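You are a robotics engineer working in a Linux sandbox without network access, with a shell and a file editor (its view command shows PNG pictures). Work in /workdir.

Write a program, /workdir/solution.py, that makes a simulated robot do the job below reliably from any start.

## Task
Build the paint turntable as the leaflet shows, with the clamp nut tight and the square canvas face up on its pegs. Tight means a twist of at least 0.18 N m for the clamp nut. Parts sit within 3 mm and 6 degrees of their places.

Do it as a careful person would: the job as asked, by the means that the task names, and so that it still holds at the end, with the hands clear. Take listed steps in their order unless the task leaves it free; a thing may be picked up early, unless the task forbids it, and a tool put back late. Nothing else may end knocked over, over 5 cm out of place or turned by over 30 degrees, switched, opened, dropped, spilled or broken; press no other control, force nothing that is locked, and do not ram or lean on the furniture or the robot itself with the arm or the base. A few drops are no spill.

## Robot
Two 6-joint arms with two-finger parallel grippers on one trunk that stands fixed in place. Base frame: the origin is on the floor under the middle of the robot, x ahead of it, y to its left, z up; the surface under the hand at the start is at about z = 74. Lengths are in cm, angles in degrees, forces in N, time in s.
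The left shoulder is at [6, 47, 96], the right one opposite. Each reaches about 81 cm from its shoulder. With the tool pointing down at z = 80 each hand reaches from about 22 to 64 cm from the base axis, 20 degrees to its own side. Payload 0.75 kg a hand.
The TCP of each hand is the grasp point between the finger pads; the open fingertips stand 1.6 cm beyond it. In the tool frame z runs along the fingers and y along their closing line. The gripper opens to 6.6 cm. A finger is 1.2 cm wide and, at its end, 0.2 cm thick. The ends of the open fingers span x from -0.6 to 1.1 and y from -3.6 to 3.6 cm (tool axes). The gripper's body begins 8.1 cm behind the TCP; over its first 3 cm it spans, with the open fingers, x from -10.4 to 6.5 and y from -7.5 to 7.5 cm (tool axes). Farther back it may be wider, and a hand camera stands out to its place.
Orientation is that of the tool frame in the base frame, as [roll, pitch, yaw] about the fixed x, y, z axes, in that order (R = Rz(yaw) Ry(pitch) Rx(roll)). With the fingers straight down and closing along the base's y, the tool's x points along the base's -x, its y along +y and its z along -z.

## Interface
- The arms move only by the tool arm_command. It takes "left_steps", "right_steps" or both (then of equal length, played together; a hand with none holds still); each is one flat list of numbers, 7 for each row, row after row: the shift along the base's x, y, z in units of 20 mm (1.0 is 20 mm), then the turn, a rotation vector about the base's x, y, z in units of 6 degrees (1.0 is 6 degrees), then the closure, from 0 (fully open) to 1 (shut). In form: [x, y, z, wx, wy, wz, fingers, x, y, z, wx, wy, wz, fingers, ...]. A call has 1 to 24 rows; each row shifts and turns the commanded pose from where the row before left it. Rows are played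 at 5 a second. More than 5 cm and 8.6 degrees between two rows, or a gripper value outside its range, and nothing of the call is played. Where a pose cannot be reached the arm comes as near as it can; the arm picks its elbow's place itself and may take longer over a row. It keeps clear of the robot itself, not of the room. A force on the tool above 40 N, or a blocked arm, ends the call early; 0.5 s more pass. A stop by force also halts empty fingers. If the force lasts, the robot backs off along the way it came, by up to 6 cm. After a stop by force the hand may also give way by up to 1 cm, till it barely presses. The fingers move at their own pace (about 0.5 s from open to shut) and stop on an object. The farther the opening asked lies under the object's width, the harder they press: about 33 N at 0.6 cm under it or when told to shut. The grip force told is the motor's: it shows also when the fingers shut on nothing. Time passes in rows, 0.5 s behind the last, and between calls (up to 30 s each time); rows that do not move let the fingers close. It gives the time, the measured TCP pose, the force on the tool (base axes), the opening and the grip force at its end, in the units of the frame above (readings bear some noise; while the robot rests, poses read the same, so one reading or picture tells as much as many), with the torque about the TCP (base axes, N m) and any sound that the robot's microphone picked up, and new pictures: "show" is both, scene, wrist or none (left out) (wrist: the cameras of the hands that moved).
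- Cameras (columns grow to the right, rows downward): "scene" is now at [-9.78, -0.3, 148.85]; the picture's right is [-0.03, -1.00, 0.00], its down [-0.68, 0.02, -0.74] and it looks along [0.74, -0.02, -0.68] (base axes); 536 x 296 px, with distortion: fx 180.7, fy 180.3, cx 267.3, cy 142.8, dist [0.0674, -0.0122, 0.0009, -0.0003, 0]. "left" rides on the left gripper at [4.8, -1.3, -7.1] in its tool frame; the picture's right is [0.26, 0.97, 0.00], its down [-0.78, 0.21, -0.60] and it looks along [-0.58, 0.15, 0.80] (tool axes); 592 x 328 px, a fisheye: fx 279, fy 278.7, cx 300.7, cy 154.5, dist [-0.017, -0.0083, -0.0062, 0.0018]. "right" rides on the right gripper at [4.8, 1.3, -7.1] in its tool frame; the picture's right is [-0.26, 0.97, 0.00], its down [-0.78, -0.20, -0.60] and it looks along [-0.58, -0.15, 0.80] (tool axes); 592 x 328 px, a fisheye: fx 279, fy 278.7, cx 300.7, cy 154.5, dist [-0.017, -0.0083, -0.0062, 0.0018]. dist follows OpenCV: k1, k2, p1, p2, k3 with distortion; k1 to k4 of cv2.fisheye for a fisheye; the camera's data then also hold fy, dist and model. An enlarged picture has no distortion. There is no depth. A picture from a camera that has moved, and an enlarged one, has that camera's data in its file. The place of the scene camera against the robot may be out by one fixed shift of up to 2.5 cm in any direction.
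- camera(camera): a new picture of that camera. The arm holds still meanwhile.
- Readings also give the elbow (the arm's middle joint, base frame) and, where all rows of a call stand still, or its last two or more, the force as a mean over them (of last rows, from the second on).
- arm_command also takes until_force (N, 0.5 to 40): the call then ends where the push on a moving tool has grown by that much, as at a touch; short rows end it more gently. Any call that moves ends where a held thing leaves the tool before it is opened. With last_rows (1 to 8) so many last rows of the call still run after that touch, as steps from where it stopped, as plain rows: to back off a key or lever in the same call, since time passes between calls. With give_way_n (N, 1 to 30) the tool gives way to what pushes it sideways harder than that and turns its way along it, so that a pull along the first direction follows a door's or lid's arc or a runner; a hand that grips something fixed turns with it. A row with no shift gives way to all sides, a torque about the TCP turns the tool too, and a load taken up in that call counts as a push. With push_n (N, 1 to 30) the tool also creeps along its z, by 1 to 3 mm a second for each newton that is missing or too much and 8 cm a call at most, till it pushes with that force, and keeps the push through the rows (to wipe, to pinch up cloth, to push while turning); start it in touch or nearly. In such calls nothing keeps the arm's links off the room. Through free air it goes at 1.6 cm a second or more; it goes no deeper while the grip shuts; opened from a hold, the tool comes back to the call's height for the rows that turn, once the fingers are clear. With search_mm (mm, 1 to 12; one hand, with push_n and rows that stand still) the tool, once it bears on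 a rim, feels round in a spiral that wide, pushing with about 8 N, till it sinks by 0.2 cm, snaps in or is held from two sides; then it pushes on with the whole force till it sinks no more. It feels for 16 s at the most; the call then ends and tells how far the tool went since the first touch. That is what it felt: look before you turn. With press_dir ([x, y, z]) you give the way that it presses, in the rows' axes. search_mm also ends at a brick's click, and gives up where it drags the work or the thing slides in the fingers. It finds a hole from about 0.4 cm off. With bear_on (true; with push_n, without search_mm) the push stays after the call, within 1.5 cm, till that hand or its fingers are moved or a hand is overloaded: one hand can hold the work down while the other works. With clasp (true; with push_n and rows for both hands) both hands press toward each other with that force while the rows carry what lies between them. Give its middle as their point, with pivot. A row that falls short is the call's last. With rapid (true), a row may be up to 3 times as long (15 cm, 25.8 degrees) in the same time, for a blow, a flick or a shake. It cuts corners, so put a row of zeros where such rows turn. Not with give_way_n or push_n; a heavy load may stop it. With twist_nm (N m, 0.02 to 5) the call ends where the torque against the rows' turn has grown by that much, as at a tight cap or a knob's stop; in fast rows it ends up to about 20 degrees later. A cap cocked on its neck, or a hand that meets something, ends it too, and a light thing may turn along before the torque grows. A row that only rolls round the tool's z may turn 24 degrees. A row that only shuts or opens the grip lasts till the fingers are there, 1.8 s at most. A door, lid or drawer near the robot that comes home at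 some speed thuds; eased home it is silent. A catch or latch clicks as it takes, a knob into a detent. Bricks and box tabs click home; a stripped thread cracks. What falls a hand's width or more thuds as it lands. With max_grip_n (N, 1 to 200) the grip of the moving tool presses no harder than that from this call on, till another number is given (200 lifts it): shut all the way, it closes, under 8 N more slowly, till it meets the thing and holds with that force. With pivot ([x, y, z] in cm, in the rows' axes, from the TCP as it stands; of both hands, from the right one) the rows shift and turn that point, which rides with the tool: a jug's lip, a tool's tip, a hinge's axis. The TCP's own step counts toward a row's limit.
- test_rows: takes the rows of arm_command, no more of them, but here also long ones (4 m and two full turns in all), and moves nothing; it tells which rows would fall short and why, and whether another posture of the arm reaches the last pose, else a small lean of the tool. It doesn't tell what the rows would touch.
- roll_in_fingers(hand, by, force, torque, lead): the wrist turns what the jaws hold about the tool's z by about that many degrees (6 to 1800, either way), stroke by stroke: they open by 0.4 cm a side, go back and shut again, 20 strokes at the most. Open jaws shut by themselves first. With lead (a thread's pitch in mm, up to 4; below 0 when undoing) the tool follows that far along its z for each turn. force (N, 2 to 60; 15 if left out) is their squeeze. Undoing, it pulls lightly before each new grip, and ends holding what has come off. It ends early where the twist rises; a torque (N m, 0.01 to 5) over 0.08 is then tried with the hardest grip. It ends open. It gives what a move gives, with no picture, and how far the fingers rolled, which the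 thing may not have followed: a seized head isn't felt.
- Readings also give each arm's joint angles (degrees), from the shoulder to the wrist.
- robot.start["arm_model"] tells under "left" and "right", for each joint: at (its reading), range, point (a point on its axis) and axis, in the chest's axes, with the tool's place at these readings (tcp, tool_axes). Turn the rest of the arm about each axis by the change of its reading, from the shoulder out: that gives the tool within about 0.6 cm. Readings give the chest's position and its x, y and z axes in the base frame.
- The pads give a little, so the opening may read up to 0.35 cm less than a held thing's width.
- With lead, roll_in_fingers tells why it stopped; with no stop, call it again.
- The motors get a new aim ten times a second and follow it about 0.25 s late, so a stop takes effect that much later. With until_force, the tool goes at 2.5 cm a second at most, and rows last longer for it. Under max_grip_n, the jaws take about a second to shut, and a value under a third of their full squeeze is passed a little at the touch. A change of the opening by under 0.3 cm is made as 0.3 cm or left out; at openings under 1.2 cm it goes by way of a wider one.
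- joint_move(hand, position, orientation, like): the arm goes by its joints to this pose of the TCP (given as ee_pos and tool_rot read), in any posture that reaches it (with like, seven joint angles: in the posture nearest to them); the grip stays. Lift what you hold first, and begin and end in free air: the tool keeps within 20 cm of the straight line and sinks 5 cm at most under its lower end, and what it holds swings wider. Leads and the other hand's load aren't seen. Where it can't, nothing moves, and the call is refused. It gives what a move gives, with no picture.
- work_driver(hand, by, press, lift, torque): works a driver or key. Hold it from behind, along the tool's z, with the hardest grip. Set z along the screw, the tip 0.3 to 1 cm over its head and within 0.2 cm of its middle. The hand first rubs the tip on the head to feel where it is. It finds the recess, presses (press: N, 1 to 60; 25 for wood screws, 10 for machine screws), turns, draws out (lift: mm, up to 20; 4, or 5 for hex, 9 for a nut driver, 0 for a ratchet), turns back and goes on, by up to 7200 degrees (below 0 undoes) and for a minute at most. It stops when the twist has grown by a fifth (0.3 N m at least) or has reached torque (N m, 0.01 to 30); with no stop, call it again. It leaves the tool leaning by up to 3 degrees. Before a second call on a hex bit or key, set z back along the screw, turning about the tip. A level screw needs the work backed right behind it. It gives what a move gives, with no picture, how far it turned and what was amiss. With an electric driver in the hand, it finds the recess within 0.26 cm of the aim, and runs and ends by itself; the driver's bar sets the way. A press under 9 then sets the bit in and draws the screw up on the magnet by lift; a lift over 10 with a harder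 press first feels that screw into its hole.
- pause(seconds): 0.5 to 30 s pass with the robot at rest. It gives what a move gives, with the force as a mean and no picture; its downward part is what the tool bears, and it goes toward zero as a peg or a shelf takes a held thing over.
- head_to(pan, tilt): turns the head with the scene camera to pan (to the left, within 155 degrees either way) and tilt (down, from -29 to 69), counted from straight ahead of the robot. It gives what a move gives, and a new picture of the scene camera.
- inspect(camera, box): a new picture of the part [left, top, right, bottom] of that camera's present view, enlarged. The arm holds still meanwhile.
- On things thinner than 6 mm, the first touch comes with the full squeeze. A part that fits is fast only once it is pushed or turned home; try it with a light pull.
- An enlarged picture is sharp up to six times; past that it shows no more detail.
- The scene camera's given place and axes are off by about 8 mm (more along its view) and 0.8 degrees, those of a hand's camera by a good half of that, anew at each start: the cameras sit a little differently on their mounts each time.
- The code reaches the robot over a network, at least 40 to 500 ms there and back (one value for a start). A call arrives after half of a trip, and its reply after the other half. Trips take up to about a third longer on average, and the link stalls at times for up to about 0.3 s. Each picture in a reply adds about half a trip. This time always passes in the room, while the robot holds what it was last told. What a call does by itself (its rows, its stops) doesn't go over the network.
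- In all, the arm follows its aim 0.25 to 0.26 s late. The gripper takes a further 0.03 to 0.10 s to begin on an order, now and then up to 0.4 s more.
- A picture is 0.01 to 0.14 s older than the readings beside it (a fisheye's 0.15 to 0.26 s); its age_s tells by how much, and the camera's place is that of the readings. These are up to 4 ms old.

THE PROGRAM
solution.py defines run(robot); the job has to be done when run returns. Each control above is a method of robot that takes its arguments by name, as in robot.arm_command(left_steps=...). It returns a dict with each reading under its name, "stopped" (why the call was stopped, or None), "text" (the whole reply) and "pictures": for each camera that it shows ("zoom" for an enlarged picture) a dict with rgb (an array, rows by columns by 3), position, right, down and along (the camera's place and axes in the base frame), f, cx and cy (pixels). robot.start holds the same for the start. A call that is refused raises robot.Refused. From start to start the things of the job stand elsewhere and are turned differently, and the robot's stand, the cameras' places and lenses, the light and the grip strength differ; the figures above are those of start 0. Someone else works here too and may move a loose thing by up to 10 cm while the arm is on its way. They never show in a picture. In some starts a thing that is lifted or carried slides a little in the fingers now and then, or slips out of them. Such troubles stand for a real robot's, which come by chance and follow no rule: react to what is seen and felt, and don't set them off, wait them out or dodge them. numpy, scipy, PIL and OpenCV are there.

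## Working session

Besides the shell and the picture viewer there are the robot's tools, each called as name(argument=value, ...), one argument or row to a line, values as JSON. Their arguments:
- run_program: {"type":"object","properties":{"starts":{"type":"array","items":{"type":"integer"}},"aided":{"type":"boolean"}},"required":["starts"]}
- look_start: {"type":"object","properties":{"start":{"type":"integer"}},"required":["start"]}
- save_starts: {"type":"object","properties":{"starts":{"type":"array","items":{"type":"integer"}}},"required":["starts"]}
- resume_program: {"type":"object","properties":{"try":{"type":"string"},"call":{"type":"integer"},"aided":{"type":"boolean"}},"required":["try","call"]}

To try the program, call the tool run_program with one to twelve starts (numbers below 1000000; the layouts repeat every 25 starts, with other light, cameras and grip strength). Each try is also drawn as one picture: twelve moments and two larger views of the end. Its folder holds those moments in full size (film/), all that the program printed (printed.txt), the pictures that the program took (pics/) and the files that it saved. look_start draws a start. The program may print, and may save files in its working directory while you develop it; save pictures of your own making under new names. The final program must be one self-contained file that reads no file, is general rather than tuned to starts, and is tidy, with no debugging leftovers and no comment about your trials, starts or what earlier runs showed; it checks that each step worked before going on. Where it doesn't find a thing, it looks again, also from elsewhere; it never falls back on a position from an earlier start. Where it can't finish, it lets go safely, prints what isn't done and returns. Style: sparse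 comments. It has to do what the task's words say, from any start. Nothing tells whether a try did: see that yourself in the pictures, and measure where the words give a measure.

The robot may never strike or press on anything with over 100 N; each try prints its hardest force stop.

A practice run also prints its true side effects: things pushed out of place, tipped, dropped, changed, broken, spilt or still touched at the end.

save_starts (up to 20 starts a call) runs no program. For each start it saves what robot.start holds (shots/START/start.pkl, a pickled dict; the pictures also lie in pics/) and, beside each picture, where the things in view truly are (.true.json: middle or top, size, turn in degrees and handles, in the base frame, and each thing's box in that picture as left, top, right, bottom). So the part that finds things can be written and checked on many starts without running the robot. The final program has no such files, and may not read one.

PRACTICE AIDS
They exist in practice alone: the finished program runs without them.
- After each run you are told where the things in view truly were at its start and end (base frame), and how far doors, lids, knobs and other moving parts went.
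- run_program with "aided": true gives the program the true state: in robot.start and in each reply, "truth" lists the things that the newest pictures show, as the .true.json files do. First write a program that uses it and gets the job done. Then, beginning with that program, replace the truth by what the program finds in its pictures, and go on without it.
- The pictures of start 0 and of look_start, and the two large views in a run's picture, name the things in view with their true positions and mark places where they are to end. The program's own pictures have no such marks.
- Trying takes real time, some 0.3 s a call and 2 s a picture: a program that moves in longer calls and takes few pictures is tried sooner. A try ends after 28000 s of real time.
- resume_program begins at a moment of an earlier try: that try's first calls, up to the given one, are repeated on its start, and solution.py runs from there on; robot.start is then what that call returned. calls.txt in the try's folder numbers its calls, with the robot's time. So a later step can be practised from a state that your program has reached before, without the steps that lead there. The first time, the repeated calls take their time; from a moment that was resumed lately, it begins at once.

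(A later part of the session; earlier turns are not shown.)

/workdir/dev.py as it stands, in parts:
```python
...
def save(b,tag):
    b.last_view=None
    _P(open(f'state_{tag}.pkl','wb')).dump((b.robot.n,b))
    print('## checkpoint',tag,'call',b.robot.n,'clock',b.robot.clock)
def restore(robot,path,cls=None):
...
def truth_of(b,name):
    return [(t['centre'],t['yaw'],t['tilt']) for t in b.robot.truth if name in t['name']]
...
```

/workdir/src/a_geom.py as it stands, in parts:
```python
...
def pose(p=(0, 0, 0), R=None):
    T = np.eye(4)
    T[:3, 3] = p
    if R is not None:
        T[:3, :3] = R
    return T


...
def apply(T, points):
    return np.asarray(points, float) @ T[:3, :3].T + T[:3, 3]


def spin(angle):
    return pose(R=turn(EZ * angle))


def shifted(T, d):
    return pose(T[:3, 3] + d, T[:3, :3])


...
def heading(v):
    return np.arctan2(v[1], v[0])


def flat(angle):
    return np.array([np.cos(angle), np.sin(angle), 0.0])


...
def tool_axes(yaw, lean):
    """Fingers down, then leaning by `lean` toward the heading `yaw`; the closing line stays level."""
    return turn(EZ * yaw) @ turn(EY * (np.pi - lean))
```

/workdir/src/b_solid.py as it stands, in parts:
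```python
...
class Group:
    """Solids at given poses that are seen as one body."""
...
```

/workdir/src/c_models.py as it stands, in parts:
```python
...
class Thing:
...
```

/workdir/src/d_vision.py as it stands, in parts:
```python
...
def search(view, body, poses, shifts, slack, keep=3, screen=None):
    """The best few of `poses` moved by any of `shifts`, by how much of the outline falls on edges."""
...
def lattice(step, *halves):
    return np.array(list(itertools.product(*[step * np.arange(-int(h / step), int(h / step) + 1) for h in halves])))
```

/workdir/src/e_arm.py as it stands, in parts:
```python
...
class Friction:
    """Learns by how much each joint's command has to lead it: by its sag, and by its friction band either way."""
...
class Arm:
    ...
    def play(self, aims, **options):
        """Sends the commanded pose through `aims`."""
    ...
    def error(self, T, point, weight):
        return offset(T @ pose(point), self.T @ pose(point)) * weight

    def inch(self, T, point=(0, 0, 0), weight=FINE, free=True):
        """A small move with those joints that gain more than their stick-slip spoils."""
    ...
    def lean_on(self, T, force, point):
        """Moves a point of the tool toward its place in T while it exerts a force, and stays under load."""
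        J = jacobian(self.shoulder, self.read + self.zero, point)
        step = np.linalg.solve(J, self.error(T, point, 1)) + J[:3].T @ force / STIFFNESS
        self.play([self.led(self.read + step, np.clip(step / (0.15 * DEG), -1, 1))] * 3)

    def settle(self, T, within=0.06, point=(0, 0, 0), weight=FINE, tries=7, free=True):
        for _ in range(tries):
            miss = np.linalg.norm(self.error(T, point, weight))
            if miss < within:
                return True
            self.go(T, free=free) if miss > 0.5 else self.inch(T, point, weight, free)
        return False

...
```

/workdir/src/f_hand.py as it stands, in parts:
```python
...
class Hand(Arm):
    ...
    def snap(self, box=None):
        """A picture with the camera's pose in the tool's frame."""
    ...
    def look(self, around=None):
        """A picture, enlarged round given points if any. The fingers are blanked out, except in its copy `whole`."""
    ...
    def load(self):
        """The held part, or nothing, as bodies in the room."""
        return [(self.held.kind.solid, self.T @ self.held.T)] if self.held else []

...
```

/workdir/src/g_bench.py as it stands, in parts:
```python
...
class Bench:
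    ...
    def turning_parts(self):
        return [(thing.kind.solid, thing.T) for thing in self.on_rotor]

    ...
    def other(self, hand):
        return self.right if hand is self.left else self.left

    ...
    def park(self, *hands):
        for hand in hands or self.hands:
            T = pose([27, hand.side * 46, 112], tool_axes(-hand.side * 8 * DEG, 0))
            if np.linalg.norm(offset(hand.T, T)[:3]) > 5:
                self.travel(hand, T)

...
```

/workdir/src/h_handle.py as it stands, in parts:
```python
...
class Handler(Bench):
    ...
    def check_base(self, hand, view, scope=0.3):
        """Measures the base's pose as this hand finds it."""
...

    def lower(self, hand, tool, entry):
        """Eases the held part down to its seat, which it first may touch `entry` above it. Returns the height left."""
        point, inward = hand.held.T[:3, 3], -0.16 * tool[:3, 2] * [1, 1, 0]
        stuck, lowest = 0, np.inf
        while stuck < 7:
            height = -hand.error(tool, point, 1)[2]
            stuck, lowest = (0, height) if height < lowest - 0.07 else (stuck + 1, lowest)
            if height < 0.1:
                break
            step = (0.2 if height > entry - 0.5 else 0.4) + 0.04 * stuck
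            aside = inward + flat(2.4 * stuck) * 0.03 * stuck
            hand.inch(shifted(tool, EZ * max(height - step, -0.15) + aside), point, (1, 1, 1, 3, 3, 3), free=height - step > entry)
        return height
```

resume_program(
  try="033_start0",
  call=91,
  aided=true,
)

```text
start 0: the program ran to its end; ended at 212 s after 38 calls; force stops 0; side effects: spin bearing is still touched; picture: runs/037_start0/film.png
truly, at the start (base frame, cm): thrust bearing middle [30.4, 17.9, 75.4], turned 171.0 degrees; turntable hub middle [40.3, 24.5, 77.5], turned -90.0 degrees; turntable arm middle [51.3, 28.6, 75.5], turned -80.0 degrees; turntable arm middle [56.8, 26.0, 75.5], turned -90.0 degrees; thick washer middle [43.8, 15.3, 75.1], turned 20.0 degrees; canvas peg middle [40.2, 19.5, 77.0], turned -88.0 degrees; canvas peg middle [61.5, 31.9, 77.0], turned -167.0 degrees; canvas peg middle [48.7, 14.2, 77.0], turned -155.0 degrees; canvas peg middle [29.1, 27.6, 77.0], turned 117.0 degrees; square canvas middle [45.8, -41.6, 82.5], turned -90.0 degrees; splash wall middle [45.8, -21.9, 80.4], turned 0.0 degrees; splash wall middle [45.8, -26.4, 80.4], turned 0.0 degrees; splash wall middle [45.8, -30.9, 80.4], turned 0.0 degrees; splash wall middle [45.8, -35.4, 80.4], turned 0.0 degrees; clamp nut middle [63.6, 27.0, 75.2], turned 63.0 degrees; turntable base middle [45.8, -4.0, 77.2], turned -90.0 degrees
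truly, at the end (base frame, cm): thrust bearing middle [45.8, -4.0, 77.2], turned 133.0 degrees; turntable hub middle [40.3, 24.5, 77.5], turned -90.0 degrees; turntable arm middle [51.3, 28.6, 75.5], turned -80.0 degrees; turntable arm middle [56.8, 26.0, 75.5], turned -90.0 degrees; thick washer middle [43.8, 15.3, 75.1], turned 20.0 degrees; canvas peg middle [40.2, 19.5, 77.0], turned -88.0 degrees; canvas peg middle [61.5, 31.9, 77.0], turned -167.0 degrees; canvas peg middle [48.7, 14.2, 77.0], turned -155.0 degrees; canvas peg middle [29.1, 27.6, 77.0], turned 117.0 degrees; square canvas middle [45.8, -41.6, 82.5], turned -90.0 degrees; splash wall middle [45.8, -21.8, 80.4], turned 0.0 degrees; splash wall middle [45.8, -26.3, 80.4], turned 0.0 degrees; splash wall middle [45.8, -30.8, 80.4], turned 0.0 degrees; splash wall middle [45.8, -35.3, 80.4], turned 0.0 degrees; clamp nut middle [63.6, 27.0, 75.2], turned 63.0 degrees; turntable base middle [45.8, -4.0, 77.2], turned -90.0 degrees
[47.81 62.77 31.59 -1.89 86.81  1.4 ]
[0.16 0.02 5.64] 0.6 [-0.9, -0.7, 0.52] ([45.7, -4.0, 79.7], 133.0, 2)
[0.15 0.02 5.6 ] 2.5 [0.24, 0.33, 0.73] ([45.7, -4.0, 79.7], 133.0, 2)
[ 0.02 -0.    5.41] 3.0 [0.73, 0.71, 1.84] ([45.7, -4.0, 79.7], 133.0, 1)
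[ 0.05 -0.01  5.12] 2.7 [-1.48, -1.37, 5.17] ([45.8, -4.0, 79.5], 133.0, 0)
[ 0.06 -0.02  5.03] 4.1 [3.27, 3.89, 10.26] ([45.8, -4.0, 79.4], 133.0, 0)
[ 0.03 -0.06  5.04] 6.4 [-2.97, -2.66, 5.7] ([45.8, -4.0, 79.4], 133.0, 0)
[ 0.06 -0.03  5.  ] 8.3 [0.92, 0.65, 11.19] ([45.8, -4.0, 79.3], 133.0, 0)
[ 0.05 -0.03  5.01] 10.6 [1.82, 1.77, 11.65] ([45.8, -4.0, 79.3], 133.0, 0)
[ 0.06 -0.02  4.99] 12.8 [-0.46, -0.23, 11.41] ([45.8, -4.0, 79.3], 133.0, 0)
[ 0.   -0.07  4.69] 12.3 [-0.89, -0.86, 11.48] ([45.8, -4.0, 79.0], 133.0, 0)
[ 0.02 -0.07  4.55] 13.2 [-1.45, -1.68, 13.18] ([45.8, -4.0, 78.9], 133.0, 0)
[ 0.01 -0.05  4.49] 14.9 [0.57, 0.62, 13.2] ([45.8, -4.0, 78.8], 133.0, 0)
[ 0.02 -0.09  4.05] 13.2 [-2.18, -2.47, 12.94] ([45.8, -4.0, 78.4], 133.0, 0)
[ 0.03 -0.06  3.69] 12.3 [-2.75, -2.93, 12.76] ([45.8, -4.0, 78.0], 133.0, 1)
[ 0.08 -0.02  3.36] 11.5 [1.63, 1.8, 13.04] ([45.8, -4.0, 77.7], 133.0, 0)
[ 0.02 -0.04  2.86] 9.3 [3.92, 4.18, 12.47] ([45.8, -4.0, 77.2], 133.0, 0)
```

```bash
cd /workdir
python - <<'E'
s=open('/workdir/src/h_handle.py').read()
a=s.index("    def lower(self")
s=s[:a]+'''    def check_rotor(self, hand, view, scope):
        """Measures the turntable's pose, which may have turned by `scope`."""
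        body, T = Group(self.turning_parts()), self.base @ self.rotor
        screen = Group(hand.load() + [(HAND_MODEL, self.other(hand).T)])
        angles = lattice(3 * DEG, scope)[:, 0]
        starts = [T] + search(view, body, [T @ spin(a) for a in angles], lattice(0.08, 0.17, 0.17, 0.09), int(view.f[0] / 200) + 1, 3, screen)
        sigma = play(T, T, [0.1, 0.1, 0.1, 0.01, 0.01, 0.5])
        fit = max((Fit([view], body, S, sigma, (int(view.f[0] / 100) + 4, 4), T, screen) for S in starts), key=lambda f: f.score)
        if fit.score > 0.3:
            self.rotor = inv(self.base) @ fit.T
        self.last_view = view
        return fit.score

    def lower(self, hand, tool, entry, patience=3):
        """Eases the held part down to its seat, which it may first touch `entry` above it. Returns the height left."""
        point = hand.held.T[:3, 3]
        tool = shifted(tool, -0.06 * flat(heading(tool[:3, 3] - hand.shoulder)))
        stuck, waited, lowest = 0, 0, np.inf
        while True:
            miss = hand.error(tool, point, 1)
            height = -miss[2]
            if height > entry + 0.05 and np.hypot(*miss[:2]) > 0.1 and waited < 6:
                waited += 1
                hand.inch(shifted(tool, EZ * max(height - 0.1, entry + 0.3)), point)
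                continue
            stuck, lowest = (0, height) if height < lowest - 0.08 else (stuck + 1, lowest)
            if height < 0.1 or stuck >= patience + 3 * (height > entry + 0.15):
                return height
            step = (0.22 if height > entry - 0.6 else 0.4) + 0.05 * stuck
            hand.inch(shifted(tool, EZ * max(height - step, -0.15)), point, (1, 1, 1, 3, 3, 3), free=height > entry + 0.15)

    def press(self, hand, R, tip, goal, most):
        """Bears straight down with a point of the tool till it sinks no more. Returns its height over the point `goal`."""
        force, aside, stuck, lowest = 0.0, np.zeros(3), 0, np.inf
        while stuck < 2:
            height = apply(hand.T, tip)[2] - goal[2]
            if height < -0.5:
                break
            target = goal + EZ * max(height - 0.35, -0.4)
            hand.lean_on(pose(target + aside - R @ tip, R), -EZ * force, tip)
            short = target - apply(hand.T, tip)
            stuck, lowest = (stuck + (force >= most), lowest) if height > lowest - 0.1 else (0, height)
            force, aside = np.clip(force - 11 * short[2], 0, most), np.clip(aside + 0.6 * short * [1, 1, 0], -0.6, 0.6)
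        height = apply(hand.T, tip)[2] - goal[2]
        hand.lean_on(hand.T, -EZ * force / 3, tip)
        return height

'''
open('/workdir/src/h_handle.py','w').write(s)
E
cat > solution.py <<'E'
import sys,time; sys.path.insert(0,'/workdir')
from dev import *
def run(robot):
    b=restore(robot,'/workdir/runs/033_start0/state_tip.pkl',Handler)
    o=b.left; h=b.right; P=apply(b.base,[0,0,SPINDLE]); ims=[]
    old=h.friction; h.friction=Friction(); h.friction.state[:,0]=old.state[:6]
    o.closure=0; o.go(shifted(o.T,[-6,8,4]))
    l0=Arm.lean_on
    def lo(s,T,F,p):
        l0(s,T,F,p); o.snap([0,0,592,328]); print((inv(b.base)@s.T@pose(p))[:3,3].round(2),'%.0f'%-F[2],s.reply['right_mean force'],truth_of(b,'bearing')[0][0][2],truth_of(b,'bearing')[0][2])
    Arm.lean_on=lo
    tip=np.array([0.7,0,1.7]); R=tool_axes(heading(P-h.shoulder),20*DEG); at=lambda z: pose(apply(b.base,[0,0,z])-R@tip,R)
    h.closure=1-2.0/6.6; h.go(shifted(h.T,EZ*4),at(9)); b.check_base(h,h.look()); h.settle(at(5.9),0.07,tip)
    print(b.press(h,R,tip,apply(b.base,[0,0,2.8]),27))
    h.go(shifted(h.T,EZ*5),free=False); b.on_base.append(Thing(BEARING,pose(EZ*BOSS))); b.park(); save(b,'bearing')
E
```

```text
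(no output)
```

resume_program(
  try="033_start0",
  call=91,
  aided=true,
)

```text
start 0: the program ran to its end; ended at 228 s after 46 calls; force stops 0; side effects: none; picture: runs/038_start0/film.png
truly, at the start (base frame, cm): thrust bearing middle [30.4, 17.9, 75.4], turned 171.0 degrees; turntable hub middle [40.3, 24.5, 77.5], turned -90.0 degrees; turntable arm middle [51.3, 28.6, 75.5], turned -80.0 degrees; turntable arm middle [56.8, 26.0, 75.5], turned -90.0 degrees; thick washer middle [43.8, 15.3, 75.1], turned 20.0 degrees; canvas peg middle [40.2, 19.5, 77.0], turned -88.0 degrees; canvas peg middle [61.5, 31.9, 77.0], turned -167.0 degrees; canvas peg middle [48.7, 14.2, 77.0], turned -155.0 degrees; canvas peg middle [29.1, 27.6, 77.0], turned 117.0 degrees; square canvas middle [45.8, -41.6, 82.5], turned -90.0 degrees; splash wall middle [45.8, -21.9, 80.4], turned 0.0 degrees; splash wall middle [45.8, -26.4, 80.4], turned 0.0 degrees; splash wall middle [45.8, -30.9, 80.4], turned 0.0 degrees; splash wall middle [45.8, -35.4, 80.4], turned 0.0 degrees; clamp nut middle [63.6, 27.0, 75.2], turned 63.0 degrees; turntable base middle [45.8, -4.0, 77.2], turned -90.0 degrees
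truly, at the end (base frame, cm): thrust bearing middle [45.8, -4.0, 77.2], turned 135.0 degrees; turntable hub middle [40.3, 24.5, 77.5], turned -90.0 degrees; turntable arm middle [51.3, 28.6, 75.5], turned -80.0 degrees; turntable arm middle [56.8, 26.0, 75.5], turned -90.0 degrees; thick washer middle [43.8, 15.3, 75.1], turned 20.0 degrees; canvas peg middle [40.2, 19.5, 77.0], turned -88.0 degrees; canvas peg middle [61.5, 31.9, 77.0], turned -167.0 degrees; canvas peg middle [48.7, 14.2, 77.0], turned -155.0 degrees; canvas peg middle [29.1, 27.6, 77.0], turned 117.0 degrees; square canvas middle [45.8, -41.6, 82.5], turned -90.0 degrees; splash wall middle [45.8, -21.8, 80.4], turned 0.0 degrees; splash wall middle [45.8, -26.3, 80.4], turned 0.0 degrees; splash wall middle [45.8, -30.8, 80.4], turned 0.0 degrees; splash wall middle [45.8, -35.3, 80.4], turned 0.0 degrees; clamp nut middle [63.6, 27.0, 75.2], turned 63.0 degrees
[ 0.02 -0.06  5.49] 0 [-0.88, -1.8, 0.85] 79.7 2
[0.11 0.04 5.39] 0 [-2.81, -3.04, 4.14] 79.7 1
[0.12 0.13 5.22] 3 [1.96, 1.48, 6.03] 79.6 6
[0.02 0.04 5.07] 5 [2.68, 2.56, 7.94] 79.4 3
[ 0.01 -0.01  5.01] 7 [1.1, 1.24, 11.42] 79.4 7
[-0.01 -0.03  4.94] 10 [2.4, 2.13, 13.0] 79.3 10
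[-0.08 -0.08  4.96] 13 [1.11, 0.75, 15.46] 79.3 10
[-0.14 -0.15  4.9 ] 17 [-0.53, -0.78, 17.19] 79.3 10
[-0.16 -0.18  4.9 ] 21 [-0.53, -1.36, 19.03] 79.3 10
[-0.15 -0.16  4.89] 24 [-1.27, -1.78, 21.56] 79.3 9
[-0.45 -0.39  3.64] 27 [-0.35, -0.47, 18.3] 78.1 5
[0.06 0.24 2.87] 17 [-3.28, -3.25, 14.7] 77.2 0
[0.3  0.47 2.84] 12 [-2.91, -3.27, 16.61] 77.2 0
[0.3  0.46 2.86] 16 [2.51, 3.58, 16.38] 77.2 0
[0.08 0.14 2.85] 20 [3.54, 4.55, 19.0] 77.2 0
[-0.07 -0.06  2.84] 24 [5.43, 5.59, 20.82] 77.2 0
[-0.07 -0.08  2.83] 27 [3.26, 4.13, 24.75] 77.2 0
[-0.1  -0.1   2.83] 27 [1.69, 1.81, 25.17] 77.2 0
[-0.13 -0.12  2.85] 9 [0.13, -0.32, 11.25] 77.2 0
0.030575345643399032
## checkpoint bearing call 137 clock 227.5
```

```bash
cd /workdir && ls && wc -l src/*.py && cat dev.py
```

```text
__pycache__
dev.py
kin.py
pics
runs
shots
solution.py
src
start0
tmp
tools
xl.py
  107 src/a_geom.py
  155 src/b_solid.py
  157 src/c_models.py
  165 src/d_vision.py
  120 src/d_wfind.py
  190 src/e_arm.py
   82 src/f_hand.py
  207 src/g_bench.py
  188 src/h_handle.py
 1371 total
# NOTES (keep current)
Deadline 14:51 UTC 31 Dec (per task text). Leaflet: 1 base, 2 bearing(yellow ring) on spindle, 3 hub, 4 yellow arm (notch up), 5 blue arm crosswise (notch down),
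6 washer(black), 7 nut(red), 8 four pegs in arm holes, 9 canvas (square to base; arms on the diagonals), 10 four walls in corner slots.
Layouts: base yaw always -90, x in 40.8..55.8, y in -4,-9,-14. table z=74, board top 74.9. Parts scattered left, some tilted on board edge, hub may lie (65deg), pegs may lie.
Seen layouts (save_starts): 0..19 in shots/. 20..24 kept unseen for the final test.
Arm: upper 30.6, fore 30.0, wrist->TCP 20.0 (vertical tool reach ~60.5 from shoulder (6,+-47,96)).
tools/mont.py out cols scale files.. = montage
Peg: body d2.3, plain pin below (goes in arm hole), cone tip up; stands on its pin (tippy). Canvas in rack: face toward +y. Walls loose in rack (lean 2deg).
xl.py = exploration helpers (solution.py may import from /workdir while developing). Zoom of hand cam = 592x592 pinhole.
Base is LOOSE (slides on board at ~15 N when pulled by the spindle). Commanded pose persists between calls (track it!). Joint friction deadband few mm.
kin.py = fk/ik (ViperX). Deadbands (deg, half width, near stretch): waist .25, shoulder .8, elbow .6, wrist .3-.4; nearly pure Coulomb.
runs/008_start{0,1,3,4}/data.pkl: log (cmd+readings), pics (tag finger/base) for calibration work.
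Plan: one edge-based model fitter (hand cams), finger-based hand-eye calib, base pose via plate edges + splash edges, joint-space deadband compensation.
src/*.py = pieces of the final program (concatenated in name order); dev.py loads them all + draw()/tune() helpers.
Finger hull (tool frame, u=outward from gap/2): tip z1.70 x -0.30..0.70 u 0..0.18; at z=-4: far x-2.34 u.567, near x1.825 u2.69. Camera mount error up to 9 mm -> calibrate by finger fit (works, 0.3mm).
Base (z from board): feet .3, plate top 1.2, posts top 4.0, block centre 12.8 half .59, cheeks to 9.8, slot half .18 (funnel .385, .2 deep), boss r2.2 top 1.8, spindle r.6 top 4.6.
Joints creep toward the command (tau~25 s) and the READINGS FOLLOW it (no hidden backlash; true-read const to 0.2mm). Picture is 0.22 s old: wait 0.5 s extra after a move. Fisheye centre -0.5 px.
import glob, pickle, sys, json, os
_ns=globals()
for _f in sorted(glob.glob('/workdir/src/*.py')): exec(compile(open(_f).read(),_f,'exec'),_ns)
from tools.mont import mont
np.set_printoptions(precision=2,suppress=True,linewidth=200)
def draw(view,body,T,scale=1,screen=None,im=None,col=(0,255,0),gamma=0.7):
    if im is None:
        im=(255*(view.rgb[...,::-1]/255.)**gamma).astype(np.uint8); im=cv2.resize(np.ascontiguousarray(im),None,fx=scale,fy=scale,interpolation=cv2.INTER_CUBIC)
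    if body is None: return im
    t=Trace(view,body,T,3,screen)
    if len(t.uv):
        m=t.misses(T,1.0)[1]
        for u,k in zip(t.uv,m):
            cv2.circle(im,tuple(int(v) for v in ((u+0.5)*scale-0.5)*16),12,col if k>0.3 else (0,0,255),-1,cv2.LINE_AA,4)
    return im
def loadpic(path):
    p=json.load(open(path[:-4]+'.json')); p['rgb']=np.ascontiguousarray(cv2.imread(path)[...,::-1]); return p
def readpose(r,h): return pose(r[h+'_ee_pos'],Rotation.from_euler('xyz',r[h+'_tool_rot'],degrees=True).as_matrix())
from scipy.spatial import cKDTree
def tune(make,x0,obs,sig,rounds=4,reaches=(6,3),sx=0.3,prior=None):
    """joint fit of model parameters x and the poses; obs=[[views],T,*extra]; make(x,*extra)->body"""
    x=np.array(x0,float); x0=x.copy(); sig=np.asarray(sig,float)
    for it in range(rounds):
        A=np.diag(np.ones(len(x))/np.asarray(sx)**2); g=-A@(x-x0); sc=[]; memo={}
        def mk(k,ex):
            if (k,tuple(ex)) not in memo:
                xx=x.copy()
                if k>=0: xx[k]+=1e-4
                memo[k,tuple(ex)]=make(xx,*ex)
            return memo[k,tuple(ex)]
        def raw(b,eye): return np.vstack([p.edges(eye,b.step) for p in b.pieces]+b.marks)
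        for o in obs:
            ex=o[2:] 
            for v in o[0]:
                if hasattr(v,'ex'): v.body=mk(-1,v.ex)
            F=Fit(o[0],mk(-1,getattr(o[0][0],'ex',ex)),o[1],sig,reaches[-1:] if it else reaches,prior=prior); o[1]=F.T; sc.append(F.score)
            Js=[];Ms=[];Ws=[]
            for v in o[0]:
                ex=getattr(v,'ex',ex)
                t=Trace(v,mk(-1,ex),F.T,reaches[0])
                if not len(t.uv): continue
                miss,match=t.misses(F.T,max(0.9,reaches[0]*0.5*0.6**it)); J=t.slopes(F.T); eye=apply(inv(F.T),v.T[:3,3])
                e0=raw(mk(-1,ex),eye); K=[]; i0=cKDTree(e0[:,:3]).query(t.local)[1]
                for k in range(len(x)):
                    e1=raw(mk(k,ex),eye)
                    dd,i1=cKDTree(e1*[1,1,1,.01,.01,.01]).query(e0[i0]*[1,1,1,.01,.01,.01])
                    d=((v.pixels(apply(F.T,e1[i1,:3]))-t.uv)*t.normal).sum(1)*1e4
                    K.append(np.where(dd<2e-3,d,0))
                Js.append(np.c_[J,np.array(K).T]); Ms.append(miss); Ws.append(match)
            if not Js: continue
            J=np.vstack(Js); m=np.hstack(Ms); w=np.hstack(Ws)
            H=J.T@(J*w[:,None]); b=J.T@(w*m); H[:6,:6]+=np.diag(1/sig**2); b[:6]-=0 if prior is None else offset(F.T,prior)/sig**2
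            S=H[6:,:6]@np.linalg.inv(H[:6,:6]); A+=H[6:,6:]-S@H[:6,6:]; g+=b[6:]-S@b[:6]
        x=x+np.linalg.solve(A,g)
    print('x',np.round(x,3).tolist(),'\nsd',np.round(np.sqrt(np.diag(np.linalg.inv(A))),3).tolist(),'\nscore',np.mean(sc))
    return x

import time
class Spy:
    """counts calls; keeps the latest truth"""
    def __init__(self,robot,n=0): self._r=robot; self.n=n; self.start=robot.start; self.Refused=robot.Refused; self.clock=robot.start.get('clock',0); self.truth=robot.start.get('truth',[]); self.log=[]
    def __getattr__(self,k):
        f=getattr(self._r,k)
        def g(**kw):
            r=f(**kw); self.n+=1; self.clock=r.get('clock',self.clock); self.truth=r.get('truth',self.truth)
            if 'left_ee_pos' in r or 'right_ee_pos' in r: self.log.append((k,kw,{a:b for a,b in r.items() if a not in('pictures','truth')}))
            if r.get('stopped'): print('   STOP',self.n,r['stopped'])
            if 'sound' in r and r['sound']: print('   SOUND',self.n,r['sound'])
            return r
        return g
def _named(): return {k:v for k,v in _ns.items() if k.isupper() and isinstance(v,(Kind,Solid,Group))}
class _P(pickle.Pickler):
    def persistent_id(s,o):
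        if isinstance(o,Spy): return 'ROBOT'
        if isinstance(o,(Kind,Solid,Group)): return next((k for k,v in _named().items() if v is o),None)
class _U(pickle.Unpickler):
    def persistent_load(s,k): return s.spy if k=='ROBOT' else _ns[k]
def save(b,tag):
    b.last_view=None
    _P(open(f'state_{tag}.pkl','wb')).dump((b.robot.n,b))
    print('## checkpoint',tag,'call',b.robot.n,'clock',b.robot.clock)
def restore(robot,path,cls=None):
    u=_U(open(path,'rb')); u.spy=Spy(robot); u.spy.n,b=u.load()
    if b.robot is None:
        b.robot=u.spy
        for h in b.hands: h.robot=u.spy
        b.things=[Thing(WALL, b.base @ T) for T in RACKED_WALLS] + [Thing(CANVAS, b.base @ RACKED_CANVAS)]
    if cls:
        fresh=cls(u.spy) if 'left' in robot.start.get('pictures',{}) and 0 else None
        b.__class__=cls
    return b
def show(x): return np.round(np.asarray(x)*[1,1,1,57.3,57.3,57.3],2)
def watch(cls,name,fmt):
    f=getattr(cls,name)
    def g(self,*a,**k):
        t=time.time(); r=f(self,*a,**k); print('  ',name,fmt(self,a,r),'%.1fs'%(time.time()-t)); return r
    setattr(cls,name,g)

def truth_of(b,name):
    return [(t['centre'],t['yaw'],t['tilt']) for t in b.robot.truth if name in t['name']]
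def keep(view,tag,*bodies,scale=1):
    im=draw(view,None,None,scale)
    for s,T in bodies: draw(getattr(view,'whole',view),s,T,scale,im=im)
    cv2.imwrite(f'dbg_{tag}.jpg',im)
```

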